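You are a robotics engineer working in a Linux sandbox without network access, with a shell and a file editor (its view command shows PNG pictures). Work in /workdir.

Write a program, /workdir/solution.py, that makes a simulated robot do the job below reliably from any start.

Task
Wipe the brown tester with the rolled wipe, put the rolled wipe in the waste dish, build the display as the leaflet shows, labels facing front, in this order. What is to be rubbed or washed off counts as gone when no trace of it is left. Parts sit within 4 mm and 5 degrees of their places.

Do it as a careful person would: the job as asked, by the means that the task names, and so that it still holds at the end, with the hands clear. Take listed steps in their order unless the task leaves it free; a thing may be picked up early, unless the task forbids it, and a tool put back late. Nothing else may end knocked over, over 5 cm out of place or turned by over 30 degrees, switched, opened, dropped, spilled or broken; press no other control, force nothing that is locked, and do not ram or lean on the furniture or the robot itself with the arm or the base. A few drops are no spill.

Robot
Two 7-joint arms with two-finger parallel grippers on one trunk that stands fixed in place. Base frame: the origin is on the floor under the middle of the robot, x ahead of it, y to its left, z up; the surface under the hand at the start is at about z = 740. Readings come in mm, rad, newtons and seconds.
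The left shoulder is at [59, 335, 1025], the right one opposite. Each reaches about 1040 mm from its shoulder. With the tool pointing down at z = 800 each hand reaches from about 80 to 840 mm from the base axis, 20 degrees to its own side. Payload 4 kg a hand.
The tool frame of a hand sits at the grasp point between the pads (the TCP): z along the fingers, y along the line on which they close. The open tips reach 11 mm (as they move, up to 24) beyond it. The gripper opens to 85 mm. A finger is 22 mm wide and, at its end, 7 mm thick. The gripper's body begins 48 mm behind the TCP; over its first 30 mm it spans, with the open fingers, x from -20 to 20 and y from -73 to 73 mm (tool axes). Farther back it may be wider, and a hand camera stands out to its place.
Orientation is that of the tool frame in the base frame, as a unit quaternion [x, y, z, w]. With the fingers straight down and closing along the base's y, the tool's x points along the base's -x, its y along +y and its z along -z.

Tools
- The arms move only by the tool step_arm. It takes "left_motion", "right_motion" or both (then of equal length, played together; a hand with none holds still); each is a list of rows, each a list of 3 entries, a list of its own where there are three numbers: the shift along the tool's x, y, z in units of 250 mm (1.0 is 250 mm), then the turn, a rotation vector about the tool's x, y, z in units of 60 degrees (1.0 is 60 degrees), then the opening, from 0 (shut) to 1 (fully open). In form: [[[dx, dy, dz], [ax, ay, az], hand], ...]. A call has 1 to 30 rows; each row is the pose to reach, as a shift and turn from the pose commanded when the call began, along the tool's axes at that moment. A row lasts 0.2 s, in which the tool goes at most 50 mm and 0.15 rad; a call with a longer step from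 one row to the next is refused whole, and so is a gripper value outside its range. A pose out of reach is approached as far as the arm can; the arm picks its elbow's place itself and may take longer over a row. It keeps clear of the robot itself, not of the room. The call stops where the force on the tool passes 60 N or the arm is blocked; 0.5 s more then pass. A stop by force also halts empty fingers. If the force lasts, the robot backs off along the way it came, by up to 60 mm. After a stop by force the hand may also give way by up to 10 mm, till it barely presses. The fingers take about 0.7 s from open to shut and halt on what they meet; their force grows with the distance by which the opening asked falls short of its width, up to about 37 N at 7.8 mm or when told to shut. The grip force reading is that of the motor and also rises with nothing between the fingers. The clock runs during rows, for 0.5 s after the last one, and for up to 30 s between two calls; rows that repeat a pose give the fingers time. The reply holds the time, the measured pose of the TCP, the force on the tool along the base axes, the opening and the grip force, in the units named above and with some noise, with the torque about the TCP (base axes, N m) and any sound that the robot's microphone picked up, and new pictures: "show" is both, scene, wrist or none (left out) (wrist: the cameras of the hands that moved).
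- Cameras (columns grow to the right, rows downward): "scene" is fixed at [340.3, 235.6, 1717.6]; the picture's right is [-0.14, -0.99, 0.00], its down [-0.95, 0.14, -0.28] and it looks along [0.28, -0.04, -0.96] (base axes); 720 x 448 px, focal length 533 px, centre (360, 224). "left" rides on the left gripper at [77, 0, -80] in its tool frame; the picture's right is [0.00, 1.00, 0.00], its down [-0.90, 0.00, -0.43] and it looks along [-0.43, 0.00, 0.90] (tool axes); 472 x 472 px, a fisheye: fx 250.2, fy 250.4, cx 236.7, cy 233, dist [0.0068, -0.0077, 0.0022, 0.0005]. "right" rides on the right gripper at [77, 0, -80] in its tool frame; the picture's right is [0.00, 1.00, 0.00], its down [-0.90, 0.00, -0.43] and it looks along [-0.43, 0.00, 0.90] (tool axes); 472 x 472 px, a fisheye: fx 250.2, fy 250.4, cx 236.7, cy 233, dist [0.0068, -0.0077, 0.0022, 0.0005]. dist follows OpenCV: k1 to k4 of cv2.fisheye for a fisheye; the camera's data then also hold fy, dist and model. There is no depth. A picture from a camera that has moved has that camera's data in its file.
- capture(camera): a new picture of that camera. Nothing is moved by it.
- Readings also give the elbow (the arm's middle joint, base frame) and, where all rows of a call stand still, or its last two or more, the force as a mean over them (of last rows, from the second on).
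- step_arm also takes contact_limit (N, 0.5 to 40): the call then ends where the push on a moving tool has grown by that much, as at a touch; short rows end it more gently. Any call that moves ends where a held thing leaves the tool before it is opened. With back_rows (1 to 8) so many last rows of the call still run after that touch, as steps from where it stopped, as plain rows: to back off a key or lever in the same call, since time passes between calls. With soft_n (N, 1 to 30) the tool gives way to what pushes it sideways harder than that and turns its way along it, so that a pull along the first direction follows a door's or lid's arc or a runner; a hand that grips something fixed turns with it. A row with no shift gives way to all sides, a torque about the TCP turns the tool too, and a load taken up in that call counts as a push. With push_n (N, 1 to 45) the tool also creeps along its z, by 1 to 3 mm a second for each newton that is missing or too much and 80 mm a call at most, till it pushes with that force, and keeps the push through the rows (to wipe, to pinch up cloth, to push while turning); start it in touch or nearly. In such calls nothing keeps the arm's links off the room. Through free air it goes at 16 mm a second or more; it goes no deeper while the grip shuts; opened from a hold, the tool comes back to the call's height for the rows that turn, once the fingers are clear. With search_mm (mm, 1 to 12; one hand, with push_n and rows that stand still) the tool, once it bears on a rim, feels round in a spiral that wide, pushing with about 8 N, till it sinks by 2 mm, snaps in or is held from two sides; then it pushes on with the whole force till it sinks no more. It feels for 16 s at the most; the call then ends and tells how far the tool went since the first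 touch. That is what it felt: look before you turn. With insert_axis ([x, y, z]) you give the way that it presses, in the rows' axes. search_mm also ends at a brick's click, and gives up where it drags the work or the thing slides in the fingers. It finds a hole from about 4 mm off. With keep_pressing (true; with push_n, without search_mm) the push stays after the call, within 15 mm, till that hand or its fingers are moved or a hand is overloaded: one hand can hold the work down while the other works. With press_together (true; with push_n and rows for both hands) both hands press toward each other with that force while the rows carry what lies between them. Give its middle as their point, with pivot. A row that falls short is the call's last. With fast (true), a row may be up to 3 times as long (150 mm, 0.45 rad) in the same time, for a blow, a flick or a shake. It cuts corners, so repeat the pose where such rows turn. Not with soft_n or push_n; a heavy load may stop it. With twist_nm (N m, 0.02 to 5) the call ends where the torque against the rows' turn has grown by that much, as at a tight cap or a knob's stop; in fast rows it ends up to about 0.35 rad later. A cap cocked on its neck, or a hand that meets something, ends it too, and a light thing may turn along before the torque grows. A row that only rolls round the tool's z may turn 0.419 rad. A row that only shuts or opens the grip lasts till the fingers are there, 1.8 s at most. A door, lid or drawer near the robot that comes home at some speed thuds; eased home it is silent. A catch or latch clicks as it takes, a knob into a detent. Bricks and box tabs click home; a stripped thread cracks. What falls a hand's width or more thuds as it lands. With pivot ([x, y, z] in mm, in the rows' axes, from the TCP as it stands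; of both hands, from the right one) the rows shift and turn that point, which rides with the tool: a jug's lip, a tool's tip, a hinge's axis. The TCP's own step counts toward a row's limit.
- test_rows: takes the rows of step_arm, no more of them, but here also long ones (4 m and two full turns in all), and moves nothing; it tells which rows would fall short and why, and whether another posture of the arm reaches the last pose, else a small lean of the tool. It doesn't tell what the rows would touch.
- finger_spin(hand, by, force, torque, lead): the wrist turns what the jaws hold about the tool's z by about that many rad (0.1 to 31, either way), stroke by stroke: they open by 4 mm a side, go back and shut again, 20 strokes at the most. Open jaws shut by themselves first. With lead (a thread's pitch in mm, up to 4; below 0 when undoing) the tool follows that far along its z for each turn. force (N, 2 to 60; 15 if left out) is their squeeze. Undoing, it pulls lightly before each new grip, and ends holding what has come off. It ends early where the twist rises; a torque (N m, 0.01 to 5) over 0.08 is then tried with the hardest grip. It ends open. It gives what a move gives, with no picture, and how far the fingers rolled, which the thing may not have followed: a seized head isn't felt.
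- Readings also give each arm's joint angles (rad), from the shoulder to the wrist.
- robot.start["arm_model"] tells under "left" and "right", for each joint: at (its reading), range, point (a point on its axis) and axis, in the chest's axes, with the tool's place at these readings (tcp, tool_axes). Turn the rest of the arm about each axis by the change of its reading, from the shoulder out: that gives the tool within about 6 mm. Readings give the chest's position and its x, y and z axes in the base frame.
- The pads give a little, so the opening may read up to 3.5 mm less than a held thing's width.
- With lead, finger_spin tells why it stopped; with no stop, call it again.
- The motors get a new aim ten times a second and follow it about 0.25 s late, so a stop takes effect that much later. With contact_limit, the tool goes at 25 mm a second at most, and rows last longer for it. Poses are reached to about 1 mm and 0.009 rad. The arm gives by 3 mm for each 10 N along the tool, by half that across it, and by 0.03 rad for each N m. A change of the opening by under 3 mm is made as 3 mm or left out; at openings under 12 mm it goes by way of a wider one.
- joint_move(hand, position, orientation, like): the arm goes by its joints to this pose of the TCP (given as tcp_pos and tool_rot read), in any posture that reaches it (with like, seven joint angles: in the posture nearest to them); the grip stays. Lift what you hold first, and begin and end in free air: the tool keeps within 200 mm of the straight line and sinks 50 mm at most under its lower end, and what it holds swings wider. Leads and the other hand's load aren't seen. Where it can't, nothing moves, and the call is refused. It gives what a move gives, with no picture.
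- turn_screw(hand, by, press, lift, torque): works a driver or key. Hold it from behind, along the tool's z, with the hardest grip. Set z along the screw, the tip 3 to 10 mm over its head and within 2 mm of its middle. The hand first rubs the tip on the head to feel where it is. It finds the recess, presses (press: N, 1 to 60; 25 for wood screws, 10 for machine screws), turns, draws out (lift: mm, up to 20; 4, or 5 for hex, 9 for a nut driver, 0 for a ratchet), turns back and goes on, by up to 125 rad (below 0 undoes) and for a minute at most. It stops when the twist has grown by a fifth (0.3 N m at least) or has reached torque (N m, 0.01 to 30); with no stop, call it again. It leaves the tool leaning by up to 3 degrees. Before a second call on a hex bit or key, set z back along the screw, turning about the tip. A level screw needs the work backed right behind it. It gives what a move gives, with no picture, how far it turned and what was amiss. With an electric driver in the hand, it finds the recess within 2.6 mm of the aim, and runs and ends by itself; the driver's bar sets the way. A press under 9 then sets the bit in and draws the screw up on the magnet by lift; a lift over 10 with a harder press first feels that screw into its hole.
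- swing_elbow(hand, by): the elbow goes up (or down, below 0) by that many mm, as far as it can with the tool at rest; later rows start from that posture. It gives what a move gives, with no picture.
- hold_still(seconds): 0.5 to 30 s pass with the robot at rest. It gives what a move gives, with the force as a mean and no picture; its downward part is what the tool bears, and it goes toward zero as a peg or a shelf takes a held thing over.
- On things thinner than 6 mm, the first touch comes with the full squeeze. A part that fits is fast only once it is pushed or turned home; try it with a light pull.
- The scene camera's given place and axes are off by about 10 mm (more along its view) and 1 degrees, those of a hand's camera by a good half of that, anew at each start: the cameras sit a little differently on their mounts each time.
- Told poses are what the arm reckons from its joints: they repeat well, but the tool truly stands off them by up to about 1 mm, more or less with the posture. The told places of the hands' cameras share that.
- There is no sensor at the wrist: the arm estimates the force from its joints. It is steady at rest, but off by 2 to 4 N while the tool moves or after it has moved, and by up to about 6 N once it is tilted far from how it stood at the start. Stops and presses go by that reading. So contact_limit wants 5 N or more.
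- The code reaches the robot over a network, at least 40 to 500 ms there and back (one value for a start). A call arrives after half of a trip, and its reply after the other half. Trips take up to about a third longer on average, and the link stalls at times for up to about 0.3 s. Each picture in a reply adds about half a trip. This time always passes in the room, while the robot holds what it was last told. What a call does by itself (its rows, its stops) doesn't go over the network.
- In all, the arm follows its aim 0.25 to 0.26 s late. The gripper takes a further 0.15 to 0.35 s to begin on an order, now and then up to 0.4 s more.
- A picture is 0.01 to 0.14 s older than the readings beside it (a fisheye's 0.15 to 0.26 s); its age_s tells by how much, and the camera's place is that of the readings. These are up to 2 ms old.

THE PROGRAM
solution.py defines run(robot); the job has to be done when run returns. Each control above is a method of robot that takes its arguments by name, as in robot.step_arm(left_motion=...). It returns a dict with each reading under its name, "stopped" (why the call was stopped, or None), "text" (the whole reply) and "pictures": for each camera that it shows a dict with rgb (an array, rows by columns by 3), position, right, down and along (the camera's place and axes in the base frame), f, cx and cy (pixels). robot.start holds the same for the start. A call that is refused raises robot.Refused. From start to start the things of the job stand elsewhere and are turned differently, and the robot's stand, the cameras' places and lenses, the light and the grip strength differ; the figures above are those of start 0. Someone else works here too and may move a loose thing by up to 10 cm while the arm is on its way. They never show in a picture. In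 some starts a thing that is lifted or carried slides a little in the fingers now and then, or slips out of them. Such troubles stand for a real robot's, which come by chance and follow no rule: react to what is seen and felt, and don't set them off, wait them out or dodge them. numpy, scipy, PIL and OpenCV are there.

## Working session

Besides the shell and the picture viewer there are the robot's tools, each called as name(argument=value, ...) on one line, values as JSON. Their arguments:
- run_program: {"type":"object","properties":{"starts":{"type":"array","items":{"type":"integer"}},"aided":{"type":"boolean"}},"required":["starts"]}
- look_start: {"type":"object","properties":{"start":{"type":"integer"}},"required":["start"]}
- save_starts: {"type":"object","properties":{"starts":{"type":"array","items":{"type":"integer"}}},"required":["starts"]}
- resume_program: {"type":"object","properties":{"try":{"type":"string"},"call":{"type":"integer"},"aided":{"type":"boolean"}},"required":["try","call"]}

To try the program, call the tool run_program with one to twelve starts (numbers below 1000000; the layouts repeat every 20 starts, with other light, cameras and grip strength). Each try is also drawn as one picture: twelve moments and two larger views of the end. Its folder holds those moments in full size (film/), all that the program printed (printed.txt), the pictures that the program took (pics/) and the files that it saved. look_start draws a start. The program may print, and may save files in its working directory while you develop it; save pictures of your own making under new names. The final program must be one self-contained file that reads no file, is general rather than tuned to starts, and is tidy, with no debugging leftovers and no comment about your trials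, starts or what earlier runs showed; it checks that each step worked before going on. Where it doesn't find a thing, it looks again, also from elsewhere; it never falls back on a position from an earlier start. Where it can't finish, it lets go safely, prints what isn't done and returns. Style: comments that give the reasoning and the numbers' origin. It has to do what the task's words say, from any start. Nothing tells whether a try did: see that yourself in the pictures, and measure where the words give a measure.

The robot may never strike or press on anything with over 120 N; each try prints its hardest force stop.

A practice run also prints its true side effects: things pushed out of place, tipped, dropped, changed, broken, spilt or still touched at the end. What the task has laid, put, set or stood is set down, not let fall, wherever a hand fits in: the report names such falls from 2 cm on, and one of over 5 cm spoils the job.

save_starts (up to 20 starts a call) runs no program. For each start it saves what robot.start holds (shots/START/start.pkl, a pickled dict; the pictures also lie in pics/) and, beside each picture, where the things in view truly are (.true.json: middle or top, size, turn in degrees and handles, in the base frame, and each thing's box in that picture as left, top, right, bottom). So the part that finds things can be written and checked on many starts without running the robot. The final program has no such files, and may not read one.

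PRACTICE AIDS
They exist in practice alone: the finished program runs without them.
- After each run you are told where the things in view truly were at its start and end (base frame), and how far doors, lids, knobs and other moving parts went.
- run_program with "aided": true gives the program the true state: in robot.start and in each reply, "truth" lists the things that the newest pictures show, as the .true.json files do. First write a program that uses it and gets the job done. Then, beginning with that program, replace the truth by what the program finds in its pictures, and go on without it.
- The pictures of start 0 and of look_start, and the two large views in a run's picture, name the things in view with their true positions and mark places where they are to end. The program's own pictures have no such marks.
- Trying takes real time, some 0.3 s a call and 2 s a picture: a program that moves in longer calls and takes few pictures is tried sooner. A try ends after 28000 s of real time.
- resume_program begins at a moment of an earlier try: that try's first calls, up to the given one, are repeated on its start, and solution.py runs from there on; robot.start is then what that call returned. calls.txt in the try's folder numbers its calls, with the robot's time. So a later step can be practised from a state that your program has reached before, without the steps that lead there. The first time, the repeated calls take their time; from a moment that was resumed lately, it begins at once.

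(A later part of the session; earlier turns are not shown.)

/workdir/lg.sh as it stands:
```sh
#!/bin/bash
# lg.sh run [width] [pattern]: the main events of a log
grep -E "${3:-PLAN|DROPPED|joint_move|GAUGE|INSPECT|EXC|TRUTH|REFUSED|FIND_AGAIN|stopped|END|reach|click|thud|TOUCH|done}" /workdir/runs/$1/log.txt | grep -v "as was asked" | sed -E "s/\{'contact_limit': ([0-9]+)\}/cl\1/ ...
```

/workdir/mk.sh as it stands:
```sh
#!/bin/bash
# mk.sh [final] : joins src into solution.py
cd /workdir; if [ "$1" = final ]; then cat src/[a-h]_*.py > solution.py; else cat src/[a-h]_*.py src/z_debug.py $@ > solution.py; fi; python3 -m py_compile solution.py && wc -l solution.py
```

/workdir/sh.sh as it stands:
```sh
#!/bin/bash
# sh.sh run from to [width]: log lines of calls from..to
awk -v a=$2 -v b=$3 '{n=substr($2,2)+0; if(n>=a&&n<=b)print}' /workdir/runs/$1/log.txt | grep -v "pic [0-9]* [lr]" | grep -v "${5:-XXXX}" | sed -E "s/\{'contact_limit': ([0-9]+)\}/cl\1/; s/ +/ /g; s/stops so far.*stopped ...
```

run_program(starts=[11,20,22,25,39,26,30,34], aided=true)

```text
start 11: the program ran to its end; ended at 510 s after 205 calls; force stops 0; side effects: none; picture: runs/022_start11/film.png
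truly, at the start (base frame, mm): rolled wipe middle [568.0, -284.0, 757.0], its own corners [[564.0, -232.0, 764.0], [561.0, -252.0, 762.0], [575.0, -254.0, 749.0], [576.0, -229.0, 752.0]], 11% lying open; brown tester middle [600.0, -155.0, 801.0], turned -61.0 degrees; display dish top [564.0, 372.0, 752.0], turned -88.0 degrees; side cheek middle [711.0, 451.0, 810.0], turned -88.0 degrees; side cheek middle [666.0, 359.0, 810.0], turned -88.0 degrees; header card middle [758.0, 407.0, 805.0], turned -88.0 degrees; front rail middle [617.0, 403.0, 764.0], turned -88.0 degrees; pink tester middle [760.0, -306.0, 816.0], turned -96.0 degrees; teal tester middle [751.0, -136.0, 816.0], turned -75.0 degrees; orange tester middle [736.0, -222.0, 816.0], turned -82.0 degrees; grey tester middle [660.0, -306.0, 801.0], turned -77.0 degrees; grey tester's flip lid middle [660.0, -306.0, 858.0], turned to -0.0 degrees (shut 0.0, open 150.0); brown tester's flip lid middle [600.0, -155.0, 858.0], turned to -0.0 degrees (shut 0.0, open 150.0); pink tester's flip lid middle [759.0, -306.0, 887.0], turned to -0.0 degrees (shut 0.0, open 150.0); orange tester's flip lid middle [735.0, -222.0, 887.0], turned to -0.0 degrees (shut 0.0, open 150.0); display base middle [625.0, 70.0, 763.0], turned -90.0 degrees
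truly, at the end (base frame, mm): rolled wipe middle [568.0, -284.0, 757.0], its own corners [[564.0, -232.0, 764.0], [561.0, -252.0, 762.0], [575.0, -254.0, 749.0], [576.0, -229.0, 752.0]], 11% lying open; brown tester middle [597.0, -153.0, 801.0], turned -93.0 degrees; display dish top [564.0, 372.0, 752.0], turned -88.0 degrees; side cheek middle [711.0, 451.0, 810.0], turned -88.0 degrees; side cheek middle [666.0, 359.0, 810.0], turned -88.0 degrees; header card middle [758.0, 407.0, 805.0], turned -88.0 degrees; front rail middle [617.0, 403.0, 764.0], turned -88.0 degrees; pink tester middle [760.0, -306.0, 816.0], turned -96.0 degrees; teal tester middle [751.0, -136.0, 816.0], turned -75.0 degrees; orange tester middle [736.0, -222.0, 816.0], turned -82.0 degrees; grey tester middle [660.0, -306.0, 801.0], turned -77.0 degrees; waste dish middle [564.0, 372.0, 762.0], turned -88.0 degrees; grey tester's flip lid middle [660.0, -306.0, 858.0], turned to -0.0 degrees (shut 0.0, open 150.0); parts board middle [653.0, 404.0, 751.0], turned -88.0 degrees; pink tester's flip lid middle [759.0, -306.0, 887.0], turned to -0.0 degrees (shut 0.0, open 150.0); brown tester's flip lid middle [597.0, -153.0, 858.0], turned to -0.0 degrees (shut 0.0, open 150.0)
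truly, parts that move: grey tester's flip lid turns from 0 (shut) to 150 (open) degrees: -0 at the start, -0 to -0 on the way, -0 at the end; brown tester's flip lid turns from 0 (shut) to 150 (open) degrees: -0 at the start, -0 to -0 on the way, -0 at the end; pink tester's flip lid turns from 0 (shut) to 150 (open) degrees: -0 at the start, -0 to -0 on the way, -0 at the end; orange tester's flip lid turns from 0 (shut) to 150 (open) degrees: -0 at the start, -0 to -0 on the way, -0 at the end; teal tester's flip lid turns from 0 (shut) to 150 (open) degrees: -0 at the start, -0 to -0 on the way, -0 at the end
Not confirmed: the first cheek may not sit in its place.
Not confirmed: the second cheek may not sit in its place.
Not confirmed: the header may not sit in its place.
Not confirmed: the rail may not sit in its place.
Not confirmed: the pink may not sit in its place.
Not confirmed: the teal may not sit in its place.
Not confirmed: the orange may not sit in its place.
Not confirmed: the brown may not sit in its place.
Not confirmed: the grey may not sit in its place.

start 20: the program ran to its end; ended at 581 s after 211 calls; force stops 0; side effects: none; picture: runs/022_start20/film.png
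truly, at the start (base frame, mm): rolled wipe middle [497.0, -156.0, 757.0], its own corners [[495.0, -104.0, 764.0], [491.0, -124.0, 762.0], [506.0, -127.0, 749.0], [508.0, -101.0, 752.0]], 11% lying open; brown tester middle [528.0, -33.0, 801.0], turned 179.0 degrees; display dish top [591.0, 452.0, 752.0], turned -66.0 degrees; side cheek middle [696.0, 581.0, 810.0], turned -66.0 degrees; side cheek middle [689.0, 480.0, 810.0], turned -66.0 degrees; header card middle [757.0, 559.0, 805.0], turned -66.0 degrees; front rail middle [628.0, 502.0, 764.0], turned -66.0 degrees; pink tester middle [681.0, -176.0, 816.0], turned 52.0 degrees; teal tester middle [688.0, -17.0, 816.0], turned -78.0 degrees; orange tester middle [668.0, -103.0, 816.0], turned -85.0 degrees; grey tester middle [572.0, -178.0, 801.0], turned 122.0 degrees; brown tester's flip lid middle [528.0, -33.0, 858.0], turned to -0.0 degrees (shut 0.0, open 150.0); grey tester's flip lid middle [572.0, -178.0, 858.0], turned to -0.0 degrees (shut 0.0, open 150.0); orange tester's flip lid middle [667.0, -103.0, 887.0], turned to -0.0 degrees (shut 0.0, open 150.0); pink tester's flip lid middle [682.0, -177.0, 887.0], turned to -0.0 degrees (shut 0.0, open 150.0); teal tester's flip lid middle [687.0, -18.0, 887.0], turned to -0.0 degrees (shut 0.0, open 150.0)
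truly, at the end (base frame, mm): rolled wipe middle [497.0, -156.0, 757.0], its own corners [[495.0, -104.0, 764.0], [491.0, -124.0, 762.0], [506.0, -127.0, 749.0], [508.0, -101.0, 752.0]], 11% lying open; brown tester middle [529.0, -40.0, 801.0], turned -93.0 degrees; display dish top [591.0, 452.0, 752.0], turned -66.0 degrees; side cheek middle [696.0, 581.0, 810.0], turned -66.0 degrees; side cheek middle [689.0, 480.0, 810.0], turned -66.0 degrees; header card middle [757.0, 559.0, 805.0], turned -66.0 degrees; front rail middle [628.0, 502.0, 764.0], turned -66.0 degrees; pink tester middle [681.0, -176.0, 816.0], turned 52.0 degrees; teal tester middle [688.0, -17.0, 816.0], turned -78.0 degrees; orange tester middle [668.0, -103.0, 816.0], turned -85.0 degrees; grey tester middle [572.0, -178.0, 801.0], turned 122.0 degrees; waste dish middle [591.0, 452.0, 762.0], turned -66.0 degrees; parts board middle [661.0, 516.0, 751.0], turned -66.0 degrees; grey tester's flip lid middle [572.0, -178.0, 858.0], turned to -0.0 degrees (shut 0.0, open 150.0); pink tester's flip lid middle [682.0, -177.0, 887.0], turned to -0.0 degrees (shut 0.0, open 150.0)
truly, parts that move: brown tester's flip lid turns from 0 (shut) to 150 (open) degrees: -0 at the start, -0 to -0 on the way, -0 at the end; grey tester's flip lid turns from 0 (shut) to 150 (open) degrees: -0 at the start, -0 to -0 on the way, -0 at the end; orange tester's flip lid turns from 0 (shut) to 150 (open) degrees: -0 at the start, -0 to -0 on the way, -0 at the end; pink tester's flip lid turns from 0 (shut) to 150 (open) degrees: -0 at the start, -0 to -0 on the way, -0 at the end; teal tester's flip lid turns from 0 (shut) to 150 (open) degrees: -0 at the start, -0 to -0 on the way, -0 at the end
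Not confirmed: the first cheek may not sit in its place.
Not confirmed: the second cheek may not sit in its place.
Not confirmed: the header may not sit in its place.
Not confirmed: the rail may not sit in its place.
Not confirmed: the pink may not sit in its place.
Not confirmed: the teal may not sit in its place.
Not confirmed: the orange may not sit in its place.
Not confirmed: the brown may not sit in its place.
Not confirmed: the grey may not sit in its place.

start 22: the program ran to its end; ended at 613 s after 212 calls; force stops 0; side effects: none; picture: runs/022_start22/film.png
truly, at the start (base frame, mm): rolled wipe middle [565.0, -316.0, 757.0], its own corners [[562.0, -263.0, 764.0], [558.0, -284.0, 762.0], [574.0, -286.0, 750.0], [575.0, -261.0, 752.0]], 11% lying open; brown tester middle [613.0, -182.0, 801.0], turned -95.0 degrees; display dish top [564.0, 314.0, 752.0], turned -75.0 degrees; side cheek middle [689.0, 424.0, 810.0], turned -75.0 degrees; side cheek middle [665.0, 325.0, 810.0], turned -75.0 degrees; header card middle [745.0, 392.0, 805.0], turned -75.0 degrees; front rail middle [608.0, 356.0, 764.0], turned -75.0 degrees; pink tester middle [765.0, -357.0, 816.0], turned -154.0 degrees; teal tester middle [753.0, -173.0, 816.0], turned -76.0 degrees; orange tester middle [735.0, -258.0, 816.0], turned -83.0 degrees; grey tester middle [657.0, -340.0, 801.0], turned -78.0 degrees; brown tester's flip lid middle [612.0, -181.0, 858.0], turned to -0.0 degrees (shut 0.0, open 150.0); grey tester's flip lid middle [657.0, -340.0, 858.0], turned to -0.0 degrees (shut 0.0, open 150.0); waste dish middle [564.0, 314.0, 762.0], turned -75.0 degrees; orange tester's flip lid middle [734.0, -258.0, 887.0], turned to -0.0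 degrees (shut 0.0, open 150.0); display base middle [625.0, 20.0, 763.0], turned -90.0 degrees
truly, at the end (base frame, mm): rolled wipe middle [565.0, -316.0, 757.0], its own corners [[562.0, -263.0, 764.0], [558.0, -284.0, 762.0], [574.0, -286.0, 750.0], [575.0, -261.0, 752.0]], 11% lying open; brown tester middle [611.0, -181.0, 801.0], turned -89.0 degrees; display dish top [564.0, 314.0, 752.0], turned -75.0 degrees; side cheek middle [689.0, 424.0, 810.0], turned -75.0 degrees; side cheek middle [665.0, 325.0, 810.0], turned -75.0 degrees; header card middle [745.0, 392.0, 805.0], turned -75.0 degrees; front rail middle [608.0, 356.0, 764.0], turned -75.0 degrees; pink tester middle [765.0, -357.0, 816.0], turned -154.0 degrees; teal tester middle [753.0, -173.0, 816.0], turned -76.0 degrees; orange tester middle [735.0, -258.0, 816.0], turned -83.0 degrees; grey tester middle [657.0, -340.0, 801.0], turned -78.0 degrees; grey tester's flip lid middle [657.0, -340.0, 858.0], turned to -0.0 degrees (shut 0.0, open 150.0); waste dish middle [564.0, 314.0, 762.0], turned -75.0 degrees; parts board middle [643.0, 365.0, 751.0], turned -75.0 degrees; pink tester's flip lid middle [764.0, -356.0, 887.0], turned to -0.0 degrees (shut 0.0, open 150.0); brown tester's flip lid middle [611.0, -181.0, 858.0], turned to -0.0 degrees (shut 0.0, open 150.0)
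truly, parts that move: brown tester's flip lid turns from 0 (shut) to 150 (open) degrees: -0 at the start, -0 to -0 on the way, -0 at the end; grey tester's flip lid turns from 0 (shut) to 150 (open) degrees: -0 at the start, -0 to -0 on the way, -0 at the end; orange tester's flip lid turns from 0 (shut) to 150 (open) degrees: -0 at the start, -0 to -0 on the way, -0 at the end; pink tester's flip lid turns from 0 (shut) to 150 (open) degrees: -0 at the start, -0 to -0 on the way, -0 at the end; teal tester's flip lid turns from 0 (shut) to 150 (open) degrees: -0 at the start, -0 to -0 on the way, -0 at the end
Not confirmed: the first cheek may not sit in its place.
Not confirmed: the second cheek may not sit in its place.
Not confirmed: the header may not sit in its place.
Not confirmed: the rail may not sit in its place.
Not confirmed: the pink may not sit in its place.
Not confirmed: the teal may not sit in its place.
Not confirmed: the orange may not sit in its place.
Not confirmed: the brown may not sit in its place.
Not confirmed: the grey may not sit in its place.

start 25: the program ran to its end; ended at 622 s after 235 calls; force stops 0; side effects: none; picture: runs/022_start25/film.png
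truly, at the start (base frame, mm): rolled wipe middle [561.0, -118.0, 757.0], its own corners [[565.0, -66.0, 764.0], [558.0, -85.0, 762.0], [573.0, -89.0, 749.0], [577.0, -65.0, 752.0]], 11% lying open; brown tester middle [624.0, 10.0, 801.0], turned -102.0 degrees; display dish top [530.0, 478.0, 752.0], turned -91.0 degrees; side cheek middle [680.0, 551.0, 810.0], turned -91.0 degrees; side cheek middle [631.0, 462.0, 810.0], turned -91.0 degrees; header card middle [725.0, 505.0, 805.0], turned -91.0 degrees; front rail middle [584.0, 507.0, 764.0], turned -91.0 degrees; pink tester middle [748.0, -168.0, 816.0], turned -104.0 degrees; teal tester middle [764.0, 1.0, 816.0], turned -83.0 degrees; orange tester middle [723.0, -91.0, 816.0], turned -167.0 degrees; grey tester middle [649.0, -153.0, 801.0], turned -85.0 degrees; grey tester's flip lid middle [648.0, -154.0, 858.0], turned to -0.0 degrees (shut 0.0, open 150.0); brown tester's flip lid middle [624.0, 10.0, 858.0], turned to -0.0 degrees (shut 0.0, open 150.0); orange tester's flip lid middle [723.0, -91.0, 887.0], turned to -0.0 degrees (shut 0.0, open 150.0); pink tester's flip lid middle [747.0, -168.0, 887.0], turned to -0.0 degrees (shut 0.0, open 150.0); teal tester's flip lid middle [763.0, 1.0, 887.0], turned to -0.0 degrees (shut 0.0, open 150.0)
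truly, at the end (base frame, mm): rolled wipe middle [561.0, -118.0, 757.0], its own corners [[565.0, -66.0, 764.0], [558.0, -85.0, 762.0], [573.0, -89.0, 749.0], [577.0, -65.0, 752.0]], 11% lying open; brown tester middle [628.0, 3.0, 801.0], turned -92.0 degrees; display dish top [530.0, 478.0, 752.0], turned -91.0 degrees; side cheek middle [680.0, 551.0, 810.0], turned -91.0 degrees; side cheek middle [631.0, 462.0, 810.0], turned -91.0 degrees; header card middle [725.0, 505.0, 805.0], turned -91.0 degrees; front rail middle [584.0, 507.0, 764.0], turned -91.0 degrees; pink tester middle [748.0, -168.0, 816.0], turned -104.0 degrees; teal tester middle [764.0, 1.0, 816.0], turned -83.0 degrees; orange tester middle [723.0, -91.0, 816.0], turned -167.0 degrees; grey tester middle [649.0, -153.0, 801.0], turned -85.0 degrees; waste dish middle [530.0, 478.0, 762.0], turned -91.0 degrees; parts board middle [620.0, 507.0, 751.0], turned -91.0 degrees; display base middle [625.0, 220.0, 763.0], turned -90.0 degrees; grey tester's flip lid middle [648.0, -153.0, 858.0], turned to -0.0 degrees (shut 0.0, open 150.0)
truly, parts that move: grey tester's flip lid turns from 0 (shut) to 150 (open) degrees: -0 at the start, -0 to -0 on the way, -0 at the end; brown tester's flip lid turns from 0 (shut) to 150 (open) degrees: -0 at the start, -0 to 0.1 on the way, -0 at the end; orange tester's flip lid turns from 0 (shut) to 150 (open) degrees: -0 at the start, -0 to -0 on the way, -0 at the end; pink tester's flip lid turns from 0 (shut) to 150 (open) degrees: -0 at the start, -0 to -0 on the way, -0 at the end; teal tester's flip lid turns from 0 (shut) to 150 (open) degrees: -0 at the start, -0 to -0 on the way, -0 at the end
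Not confirmed: the first cheek may not sit in its place.
Not confirmed: the second cheek may not sit in its place.
Not confirmed: the header may not sit in its place.
Not confirmed: the rail may not sit in its place.
Not confirmed: the pink may not sit in its place.
Not confirmed: the teal may not sit in its place.
Not confirmed: the orange may not sit in its place.
Not confirmed: the brown may not sit in its place.
Not confirmed: the grey may not sit in its place.

start 39: the program ran to its end; ended at 518 s after 206 calls; force stops 0; side effects: none; picture: runs/022_start39/film.png
truly, at the start (base frame, mm): rolled wipe middle [543.0, -317.0, 757.0], its own corners [[543.0, -264.0, 764.0], [538.0, -285.0, 762.0], [552.0, -288.0, 749.0], [555.0, -262.0, 752.0]], 11% lying open; brown tester middle [595.0, -184.0, 801.0], turned -97.0 degrees; display dish top [512.0, 294.0, 752.0], turned -97.0 degrees; side cheek middle [669.0, 350.0, 810.0], turned -97.0 degrees; side cheek middle [610.0, 267.0, 810.0], turned -97.0 degrees; header card middle [709.0, 299.0, 805.0], turned -97.0 degrees; front rail middle [569.0, 317.0, 764.0], turned -97.0 degrees; pink tester middle [734.0, -349.0, 816.0], turned -99.0 degrees; teal tester middle [738.0, -165.0, 816.0], turned 150.0 degrees; orange tester middle [715.0, -264.0, 816.0], turned -85.0 degrees; grey tester middle [645.0, -324.0, 801.0], turned -83.0 degrees; brown tester's flip lid middle [594.0, -184.0, 858.0], turned to -0.0 degrees (shut 0.0, open 150.0); grey tester's flip lid middle [645.0, -324.0, 858.0], turned to -0.0 degrees (shut 0.0, open 150.0); orange tester's flip lid middle [714.0, -264.0, 887.0], turned to -0.0 degrees (shut 0.0, open 150.0); pink tester's flip lid middle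 [734.0, -349.0, 887.0], turned to -0.0 degrees (shut 0.0, open 150.0); teal tester's flip lid middle [738.0, -165.0, 887.0], turned to -0.0 degrees (shut 0.0, open 150.0)
truly, at the end (base frame, mm): rolled wipe middle [543.0, -317.0, 757.0], its own corners [[543.0, -264.0, 764.0], [538.0, -285.0, 762.0], [552.0, -288.0, 749.0], [555.0, -262.0, 752.0]], 11% lying open; brown tester middle [595.0, -183.0, 801.0], turned -96.0 degrees; display dish top [512.0, 294.0, 752.0], turned -97.0 degrees; side cheek middle [669.0, 350.0, 810.0], turned -97.0 degrees; side cheek middle [610.0, 267.0, 810.0], turned -97.0 degrees; header card middle [709.0, 299.0, 805.0], turned -97.0 degrees; front rail middle [569.0, 317.0, 764.0], turned -97.0 degrees; pink tester middle [734.0, -349.0, 816.0], turned -99.0 degrees; teal tester middle [738.0, -165.0, 816.0], turned 150.0 degrees; orange tester middle [715.0, -264.0, 816.0], turned -85.0 degrees; grey tester middle [645.0, -324.0, 801.0], turned -83.0 degrees; grey tester's flip lid middle [645.0, -324.0, 858.0], turned to -0.0 degrees (shut 0.0, open 150.0); waste dish middle [512.0, 294.0, 762.0], turned -97.0 degrees; pink tester's flip lid middle [734.0, -349.0, 887.0], turned to -0.0 degrees (shut 0.0, open 150.0); parts board middle [605.0, 313.0, 751.0], turned -97.0 degrees; orange tester's flip lid middle [714.0, -264.0, 887.0], turned to -0.0 degrees (shut 0.0, open 150.0)
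truly, parts that move: brown tester's flip lid turns from 0 (shut) to 150 (open) degrees: -0 at the start, -0 to -0 on the way, -0 at the end; grey tester's flip lid turns from 0 (shut) to 150 (open) degrees: -0 at the start, -0 to -0 on the way, -0 at the end; orange tester's flip lid turns from 0 (shut) to 150 (open) degrees: -0 at the start, -0 to -0 on the way, -0 at the end; pink tester's flip lid turns from 0 (shut) to 150 (open) degrees: -0 at the start, -0 to -0 on the way, -0 at the end; teal tester's flip lid turns from 0 (shut) to 150 (open) degrees: -0 at the start, -0 to -0 on the way, -0 at the end
Not confirmed: the first cheek may not sit in its place.
Not confirmed: the second cheek may not sit in its place.
Not confirmed: the header may not sit in its place.
Not confirmed: the rail may not sit in its place.
Not confirmed: the pink may not sit in its place.
Not confirmed: the teal may not sit in its place.
Not confirmed: the orange may not sit in its place.
Not confirmed: the brown may not sit in its place.
Not confirmed: the grey may not sit in its place.

start 26: the program ran to its end; ended at 573 s after 209 calls; force stops 0; side effects: none; picture: runs/022_start26/film.png
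truly, at the start (base frame, mm): rolled wipe middle [524.0, -355.0, 757.0], its own corners [[518.0, -303.0, 764.0], [516.0, -323.0, 762.0], [531.0, -325.0, 749.0], [531.0, -300.0, 752.0]], 11% lying open; brown tester middle [575.0, -202.0, 801.0], turned 71.0 degrees; display dish top [549.0, 306.0, 752.0], turned -103.0 degrees; side cheek middle [711.0, 345.0, 810.0], turned -103.0 degrees; side cheek middle [644.0, 268.0, 810.0], turned -103.0 degrees; header card middle [746.0, 291.0, 805.0], turned -103.0 degrees; front rail middle [608.0, 323.0, 764.0], turned -103.0 degrees; pink tester middle [718.0, -368.0, 816.0], turned -93.0 degrees; teal tester middle [701.0, -199.0, 816.0], turned -72.0 degrees; orange tester middle [678.0, -281.0, 816.0], turned -8.0 degrees; grey tester middle [618.0, -373.0, 801.0], turned -74.0 degrees; brown tester's flip lid middle [575.0, -203.0, 858.0], turned to -0.0 degrees (shut 0.0, open 150.0); grey tester's flip lid middle [618.0, -373.0, 858.0], turned to -0.0 degrees (shut 0.0, open 150.0); orange tester's flip lid middle [678.0, -281.0, 887.0], turned to -0.0 degrees (shut 0.0, open 150.0); pink tester's flip lid middle [717.0, -368.0, 887.0], turned to -0.0 degrees (shut 0.0, open 150.0); teal tester's flip lid middle [700.0, -199.0, 887.0], turned to -0.0 degrees (shut 0.0, open 150.0)
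truly, at the end (base frame, mm): rolled wipe middle [525.0, -355.0, 757.0], its own corners [[519.0, -303.0, 764.0], [517.0, -323.0, 762.0], [531.0, -325.0, 749.0], [531.0, -300.0, 751.0]], 11% lying open; brown tester middle [574.0, -204.0, 801.0], turned -91.0 degrees; display dish top [549.0, 306.0, 752.0], turned -103.0 degrees; side cheek middle [711.0, 345.0, 810.0], turned -103.0 degrees; side cheek middle [644.0, 268.0, 810.0], turned -103.0 degrees; header card middle [746.0, 291.0, 805.0], turned -103.0 degrees; front rail middle [608.0, 323.0, 764.0], turned -103.0 degrees; pink tester middle [718.0, -368.0, 816.0], turned -93.0 degrees; teal tester middle [701.0, -199.0, 816.0], turned -72.0 degrees; orange tester middle [678.0, -281.0, 816.0], turned -8.0 degrees; grey tester middle [618.0, -373.0, 801.0], turned -74.0 degrees; grey tester's flip lid middle [618.0, -373.0, 858.0], turned to -0.0 degrees (shut 0.0, open 150.0); pink tester's flip lid middle [717.0, -368.0, 887.0], turned to -0.0 degrees (shut 0.0, open 150.0); waste dish middle [549.0, 306.0, 762.0], turned -103.0 degrees; orange tester's flip lid middle [678.0, -281.0, 887.0], turned to -0.0 degrees (shut 0.0, open 150.0); brown tester's flip lid middle [574.0, -204.0, 858.0], turned to -0.0 degrees (shut 0.0, open 150.0)
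truly, parts that move: brown tester's flip lid turns from 0 (shut) to 150 (open) degrees: -0 at the start, -0 to -0 on the way, -0 at the end; grey tester's flip lid turns from 0 (shut) to 150 (open) degrees: -0 at the start, -0 to -0 on the way, -0 at the end; orange tester's flip lid turns from 0 (shut) to 150 (open) degrees: -0 at the start, -0 to -0 on the way, -0 at the end; pink tester's flip lid turns from 0 (shut) to 150 (open) degrees: -0 at the start, -0 to -0 on the way, -0 at the end; teal tester's flip lid turns from 0 (shut) to 150 (open) degrees: -0 at the start, -0 to -0 on the way, -0 at the end
Not confirmed: the first cheek may not sit in its place.
Not confirmed: the second cheek may not sit in its place.
Not confirmed: the header may not sit in its place.
Not confirmed: the rail may not sit in its place.
Not confirmed: the pink may not sit in its place.
Not confirmed: the teal may not sit in its place.
Not confirmed: the orange may not sit in its place.
Not confirmed: the brown may not sit in its place.
Not confirmed: the grey may not sit in its place.

start 30: the program ran to its end; ended at 552 s after 220 calls; force stops 0; side effects: none; picture: runs/022_start30/film.png
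truly, at the start (base frame, mm): rolled wipe middle [521.0, -203.0, 757.0], its own corners [[526.0, -151.0, 764.0], [519.0, -170.0, 762.0], [533.0, -175.0, 749.0], [538.0, -150.0, 752.0]], 11% lying open; brown tester middle [586.0, -76.0, 801.0], turned -103.0 degrees; display dish top [568.0, 435.0, 752.0], turned -92.0 degrees; side cheek middle [720.0, 505.0, 810.0], turned -92.0 degrees; side cheek middle [669.0, 417.0, 810.0], turned -92.0 degrees; header card middle [764.0, 458.0, 805.0], turned -92.0 degrees; front rail middle [623.0, 463.0, 764.0], turned -92.0 degrees; pink tester middle [707.0, -256.0, 816.0], turned -105.0 degrees; teal tester middle [742.0, -91.0, 816.0], turned 50.0 degrees; orange tester middle [697.0, -169.0, 816.0], turned -91.0 degrees; grey tester middle [626.0, -242.0, 801.0], turned 42.0 degrees; grey tester's flip lid middle [627.0, -242.0, 858.0], turned to -0.0 degrees (shut 0.0, open 150.0); brown tester's flip lid middle [586.0, -76.0, 858.0], turned to -0.0 degrees (shut 0.0, open 150.0); orange tester's flip lid middle [696.0, -169.0, 887.0], turned to -0.0 degrees (shut 0.0, open 150.0); pink tester's flip lid middle [707.0, -256.0, 887.0], turned to -0.0 degrees (shut 0.0, open 150.0); parts board middle [622.0, -161.0, 744.0], turned -96.0 degrees
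truly, at the end (base frame, mm): rolled wipe middle [521.0, -203.0, 757.0], its own corners [[526.0, -151.0, 764.0], [519.0, -170.0, 762.0], [533.0, -175.0, 749.0], [538.0, -150.0, 752.0]], 11% lying open; brown tester middle [587.0, -77.0, 801.0], turned -90.0 degrees; display dish top [568.0, 435.0, 752.0], turned -92.0 degrees; side cheek middle [720.0, 505.0, 810.0], turned -92.0 degrees; side cheek middle [669.0, 417.0, 810.0], turned -92.0 degrees; header card middle [764.0, 458.0, 805.0], turned -92.0 degrees; front rail middle [623.0, 463.0, 764.0], turned -92.0 degrees; pink tester middle [707.0, -256.0, 816.0], turned -105.0 degrees; teal tester middle [742.0, -91.0, 816.0], turned 50.0 degrees; orange tester middle [697.0, -169.0, 816.0], turned -91.0 degrees; grey tester middle [626.0, -242.0, 801.0], turned 42.0 degrees; waste dish middle [568.0, 435.0, 762.0], turned -92.0 degrees; parts board middle [659.0, 462.0, 751.0], turned -92.0 degrees; grey tester's flip lid middle [627.0, -242.0, 858.0], turned to -0.0 degrees (shut 0.0, open 150.0); pink tester's flip lid middle [707.0, -256.0, 887.0], turned to -0.0 degrees (shut 0.0, open 150.0); orange tester's flip lid middle [696.0, -169.0, 887.0], turned to -0.0 degrees (shut 0.0, open 150.0)
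truly, parts that move: grey tester's flip lid turns from 0 (shut) to 150 (open) degrees: -0 at the start, -0 to -0 on the way, -0 at the end; brown tester's flip lid turns from 0 (shut) to 150 (open) degrees: -0 at the start, -0 to 0.2 on the way, -0 at the end; orange tester's flip lid turns from 0 (shut) to 150 (open) degrees: -0 at the start, -0 to -0 on the way, -0 at the end; pink tester's flip lid turns from 0 (shut) to 150 (open) degrees: -0 at the start, -0 to -0 on the way, -0 at the end; teal tester's flip lid turns from 0 (shut) to 150 (open) degrees: -0 at the start, -0 to -0 on the way, -0 at the end
Not confirmed: the first cheek may not sit in its place.
Not confirmed: the second cheek may not sit in its place.
Not confirmed: the header may not sit in its place.
Not confirmed: the rail may not sit in its place.
Not confirmed: the pink may not sit in its place.
Not confirmed: the teal may not sit in its place.
Not confirmed: the orange may not sit in its place.
Not confirmed: the brown may not sit in its place.
Not confirmed: the grey may not sit in its place.

start 34: the program ran to its end; ended at 514 s after 212 calls; force stops 0; side effects: none; picture: runs/022_start34/film.png
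truly, at the start (base frame, mm): rolled wipe middle [542.0, -307.0, 757.0], its own corners [[547.0, -255.0, 764.0], [541.0, -274.0, 762.0], [555.0, -279.0, 749.0], [560.0, -254.0, 752.0]], 11% lying open; brown tester middle [608.0, -180.0, 801.0], turned -103.0 degrees; display dish top [555.0, 323.0, 752.0], turned -83.0 degrees; side cheek middle [695.0, 414.0, 810.0], turned -83.0 degrees; side cheek middle [657.0, 319.0, 810.0], turned -83.0 degrees; header card middle [746.0, 375.0, 805.0], turned -83.0 degrees; front rail middle [605.0, 359.0, 764.0], turned -83.0 degrees; pink tester middle [718.0, -372.0, 816.0], turned 72.0 degrees; teal tester middle [747.0, -190.0, 816.0], turned -84.0 degrees; orange tester middle [705.0, -260.0, 816.0], turned -31.0 degrees; grey tester middle [630.0, -344.0, 801.0], turned -86.0 degrees; display base middle [625.0, 20.0, 763.0], turned -90.0 degrees; waste dish middle [555.0, 323.0, 762.0], turned -83.0 degrees; brown tester's flip lid middle [607.0, -180.0, 858.0], turned to -0.0 degrees (shut 0.0, open 150.0); parts board middle [641.0, 363.0, 751.0], turned -83.0 degrees; teal tester's flip lid middle [747.0, -190.0, 887.0], turned to -0.0 degrees (shut 0.0, open 150.0)
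truly, at the end (base frame, mm): rolled wipe middle [542.0, -307.0, 757.0], its own corners [[547.0, -255.0, 764.0], [541.0, -274.0, 762.0], [555.0, -279.0, 749.0], [560.0, -254.0, 752.0]], 11% lying open; brown tester middle [608.0, -181.0, 801.0], turned -89.0 degrees; display dish top [555.0, 323.0, 752.0], turned -83.0 degrees; side cheek middle [695.0, 414.0, 810.0], turned -83.0 degrees; side cheek middle [657.0, 319.0, 810.0], turned -83.0 degrees; header card middle [746.0, 375.0, 805.0], turned -83.0 degrees; front rail middle [605.0, 359.0, 764.0], turned -83.0 degrees; pink tester middle [718.0, -372.0, 816.0], turned 72.0 degrees; teal tester middle [747.0, -190.0, 816.0], turned -84.0 degrees; orange tester middle [705.0, -260.0, 816.0], turned -31.0 degrees; grey tester middle [630.0, -344.0, 801.0], turned -86.0 degrees; grey tester's flip lid middle [630.0, -344.0, 858.0], turned to -0.0 degrees (shut 0.0, open 150.0); pink tester's flip lid middle [718.0, -372.0, 887.0], turned to -0.0 degrees (shut 0.0, open 150.0); waste dish middle [555.0, 323.0, 762.0], turned -83.0 degrees; parts board middle [641.0, 363.0, 751.0], turned -83.0 degrees; orange tester's flip lid middle [704.0, -261.0, 887.0], turned to -0.0 degrees (shut 0.0, open 150.0)
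truly, parts that move: brown tester's flip lid turns from 0 (shut) to 150 (open) degrees: -0 at the start, -0 to -0 on the way, -0 at the end; teal tester's flip lid turns from 0 (shut) to 150 (open) degrees: -0 at the start, -0 to -0 on the way, -0 at the end; grey tester's flip lid turns from 0 (shut) to 150 (open) degrees: -0 at the start, -0 to -0 on the way, -0 at the end; pink tester's flip lid turns from 0 (shut) to 150 (open) degrees: -0 at the start, -0 to -0 on the way, -0 at the end; orange tester's flip lid turns from 0 (shut) to 150 (open) degrees: -0 at the start, -0 to -0 on the way, -0 at the end
Not confirmed: the first cheek may not sit in its place.
Not confirmed: the second cheek may not sit in its place.
Not confirmed: the header may not sit in its place.
Not confirmed: the rail may not sit in its place.
Not confirmed: the orange may not sit in its place.
Not confirmed: the teal may not sit in its place.
Not confirmed: the orange may not sit in its place.
Not confirmed: the brown may not sit in its place.
Not confirmed: the grey may not sit in its place.
```

```bash
cd /workdir; for s in 11 20 22 25 39 26 30 34; do echo "== $s $(grep -h "TOUCH depth" runs/022_start$s/log.txt | awk '{printf $5" "}') | $(grep "wipe_sides/lean_into\|hover/lean_into R1[0-9]" runs/022_start$s/log.txt | grep -o "q\[.*\]" | tr -s ' ' | tr '\n' ' ') | $(grep "WATCH GAUGE" runs/022_start$s/log.txt | tr -d '[]' | awk '{printf $12" "}')"; ./lg.sh 022_start$s 150 "EXC|DROPPED|REFUSED|reach"; done; grep -A3 -B1 swing_elbow runs/022_start20/log.txt | cut -c1-260 | head -12
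```

```text
== 11 0.8 1.4 1.9 2.1 2.9  | q[ 0. 0.8 -0.7 2.3 0.1 -0.5 0.4]  | 5.1 10.5 8.5 -2.2 0.1 1. 1.5 3.8 
#82 hold_tester/hover swing_elbow R0 [501. 101.1 871.2] o73.4 F[-0.5 -0.8 -1.9] q[ 0.7 0.9 -0.2 1.1 0.2 1.2 0.2] right hand out of reach, approached a
#113 insist/wipe_sides swing_elbow R0 [507. 110.9 893.5] o54.7 F[-1.3 -0.7 -1.8] q[ 0.8 0.9 -0. 1. 0. 1.3 0. ] right hand out of reach, approached as 
== 20 1.6 1.2 1.8 2.0 3.6  | q[ 0.2 0.8 -0.6 2.2 0.1 -0.5 0.3]  | 0.7 5. 0.9 -8.7 -0.2 4.6 -0.4 -7.9 
#87 hold_tester/hover swing_elbow R0 [501.5 123.5 872.1] o71.2 F[-2.4 0.5 0.5] q[ 0.8 0.9 -0.1 1. 0.1 1.3 0.1] right hand out of reach, approached as 
#117 insist/wipe_sides swing_elbow R0 [507.8 130.5 894. ] o54.8 F[ 0.8 0.9 -1.3] q[ 0.8 0.9 -0.1 0.9 0.1 1.3 -0. ] right hand out of reach, approached
== 22 1.1 1.7 2.3 2.9 3.6  | q[ 0.9 0.6 0.1 2.3 0.1 -0.7 -0.3]  | 1.5 7.3 5.2 -2.9 0.3 -2. -0.6 3.6 
#87 hold_tester/hover swing_elbow R0 [497.2 112.1 871.4] o71.1 F[-0.1 1.2 -0.4] q[ 0.7 0.9 -0.3 1. 0.3 1.2 -0.1] right hand out of reach, approached a
#119 insist/wipe_sides swing_elbow R0 [506.7 120.3 894.3] o54.7 F[ 0.7 1.4 -1.4] q[ 0.8 0.9 -0.1 0.9 0.1 1.3 -0.2] right hand out of reach, approached
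== 25 0.5 2.0 1.6 0.8 4.2  | q[ 0.1 0.8 -0.6 2.2 0.1 -0.5 0.3]  | 1.2 8.3 -7.9 -14.2 6.4 7.6 -4.8 -12.6 
#59 DROPPED brown carry/pick/move/play [array([624.3, 9.1, 886.6]), array([ 449.7, -520.4, 1010.3])]
#59 EXC in stand_at_station Dropped the brown is not where it was
#59 EXC in wipe_lid Dropped the brown is not where it was
#110 hold_tester/hover swing_elbow R0 [501.4 109.4 870.5] o71.3 F[ 2.8 1.8 -0.9] q[ 0.6 0.9 -0.3 1. 0.3 1.2 0.1] right hand out of reach, approached a
#140 insist/wipe_sides swing_elbow R0 [507.7 120.1 894. ] o54.5 F[ 1.6 1.6 -2.6] q[ 0.7 0.9 -0.1 0.9 0.1 1.3 -0. ] right hand out of reach, approached
== 39 0.5 -0.4 0.5 0.7 1.5  | q[-0.2 0.9 -0.9 2.3 0. -0.5 0.6]  | 0.9 -3.8 -5. -2.3 -1. 1.1 -5.2 -6.8 
#83 hold_tester/hover swing_elbow R0 [501. 49.9 871.6] o71.2 F[-1.8 -1.2 -2.7] q[ 0.6 0.8 -0.2 1.2 0.1 1.1 0.2] right hand out of reach, approached as
#115 insist/wipe_sides swing_elbow R0 [506.9 60.8 894.4] o54.8 F[-0.5 -2.3 -2.4] q[ 0.7 0.8 -0.1 1.1 0. 1.2 0.1] right hand out of reach, approached a
== 26 0.5 0.7 1.3 2.6 3.8  | q[ 0.5 0.7 -0.3 2.4 -0.1 -0.8 0. ]  | 1.1 8. 4.8 -2.8 0.4 -3.4 -1.8 -2.7 
#84 hold_tester/hover swing_elbow R0 [497.5 71.6 871.1] o71.1 F[0.7 0.3 0.1] q[ 0.7 0.8 0. 1.2 -0. 1.1 0.1] right hand out of reach, approached as far
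#115 insist/wipe_sides swing_elbow R0 [507. 79.5 893.8] o54.9 F[-0.7 0.9 -0.8] q[ 0.8 0.8 0.1 1.1 -0.1 1.2 -0.1] right hand out of reach, approached a
== 30 1.4 -0.2 0.7 0.6 1.4  | q[ 0. 0.8 -0.7 2.2 -0. -0.5 0.4]  | 1.4 10.7 7.3 -1. -1. 1.7 6.1 4.8 
#92 hold_tester/hover swing_elbow R0 [500.9 109.4 871.3] o71.2 F[ 2.2 0.2 -0.5] q[ 0.8 0.9 -0.1 1. 0.1 1.2 0.2] right hand out of reach, approached as
#125 insist/wipe_sides swing_elbow R0 [507.4 120.4 894. ] o54.7 F[ 1.2 2.2 -1.3] q[ 0.8 0.9 -0. 0.9 0. 1.3 0. ] right hand out of reach, approached as
== 34 1.3 -0.0 0.5 1.3 2.1  | q[ 0.1 0.8 -0.7 2.2 0. -0.5 0.4]  | 1.7 8.4 4.3 -3.8 -0.1 -4.7 -2.9 2.2 
#87 hold_tester/hover swing_elbow R0 [500.5 108.1 871.3] o71.3 F[-0.6 0. 1.5] q[ 0.7 0.9 -0.2 1. 0.1 1.2 0.2] right hand out of reach, approached as f
#119 insist/wipe_sides swing_elbow R0 [507. 119. 893.6] o54.7 F[-0.8 -0.3 -0.3] q[ 0.8 0.9 -0. 0.9 0. 1.3 0. ] right hand out of reach, approached as 
 246.8 #86   lean_into/travel   R4 [501.4 123.2 872.5] o71.2 F[-1.5  0.1  1.2] q[ 0.4  1.2 -1.2  0.9  1.   1.5 -0.3] 
 249.9 #87   hold_tester/hover swing_elbow  R0 [501.5 123.5 872.1] o71.2 F[-2.4  0.5  0.5] q[ 0.8  0.9 -0.1  1.   0.1  1.3  0.1] right hand out of reach, approached as far as the arm can: row 1
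 253.5 #88   hover/lean_into   R12 [501.2 122.9 872.8] o71.2 F[-2.3  0.7 -0.4] q[ 0.3  1.1 -0.5  2.2  0.3 -1.3  0.5] 
 254.7 #89   travel/move   R2 [501.4 123.1 872.3] o71.2 F[-2.2  0.7 -0.3] q[ 0.3  1.1 -0.5  2.2  0.3 -1.3  0.5] 
 255.7 #90   pic 28 right
--
 308.2 #116     TRUTH brown tester [508.0, 132.0, 822.0] -30.0 -> [508.0, 130.0, 830.0] -42.0 tilt 0
 309.3 #117   insist/wipe_sides swing_elbow  R0 [507.8 130.5 894. ] o54.8 F[ 0.8  0.9 -1.3] q[ 0.8  0.9 -0.1  0.9  0.1  1.3 -0. ] right hand out of reach, approached as far as the arm can: row 1
 312.0 #118   wipe_sides/lean_into   R8 [461.8  53.5 852.6] o54.8 F[-0.1  0.7 -2.1] q[ 0.2  0.8 -0.6  2.2  0.1 -0.5  0.3] 
 312.0 #118     TRUTH brown tester [508.0, 130.0, 830.0] -42.0 -> [486.0, 95.0, 811.0] -38.0 tilt 50
 315.8 #119   wipe_sides/travel   L15 [453.1 194.6 871.3] o0.0 F[-1.2 -1.8 -0.7] q[-0.6  1.3 -1.4  1.4  0.6  1.5 -0.2] 
```

```bash
cd /workdir; sed -i 's/^_trace(Builder, "install".*/&/' src/z_debug.py; ./mk.sh; nproc
```

```text
1686 solution.py
2
```

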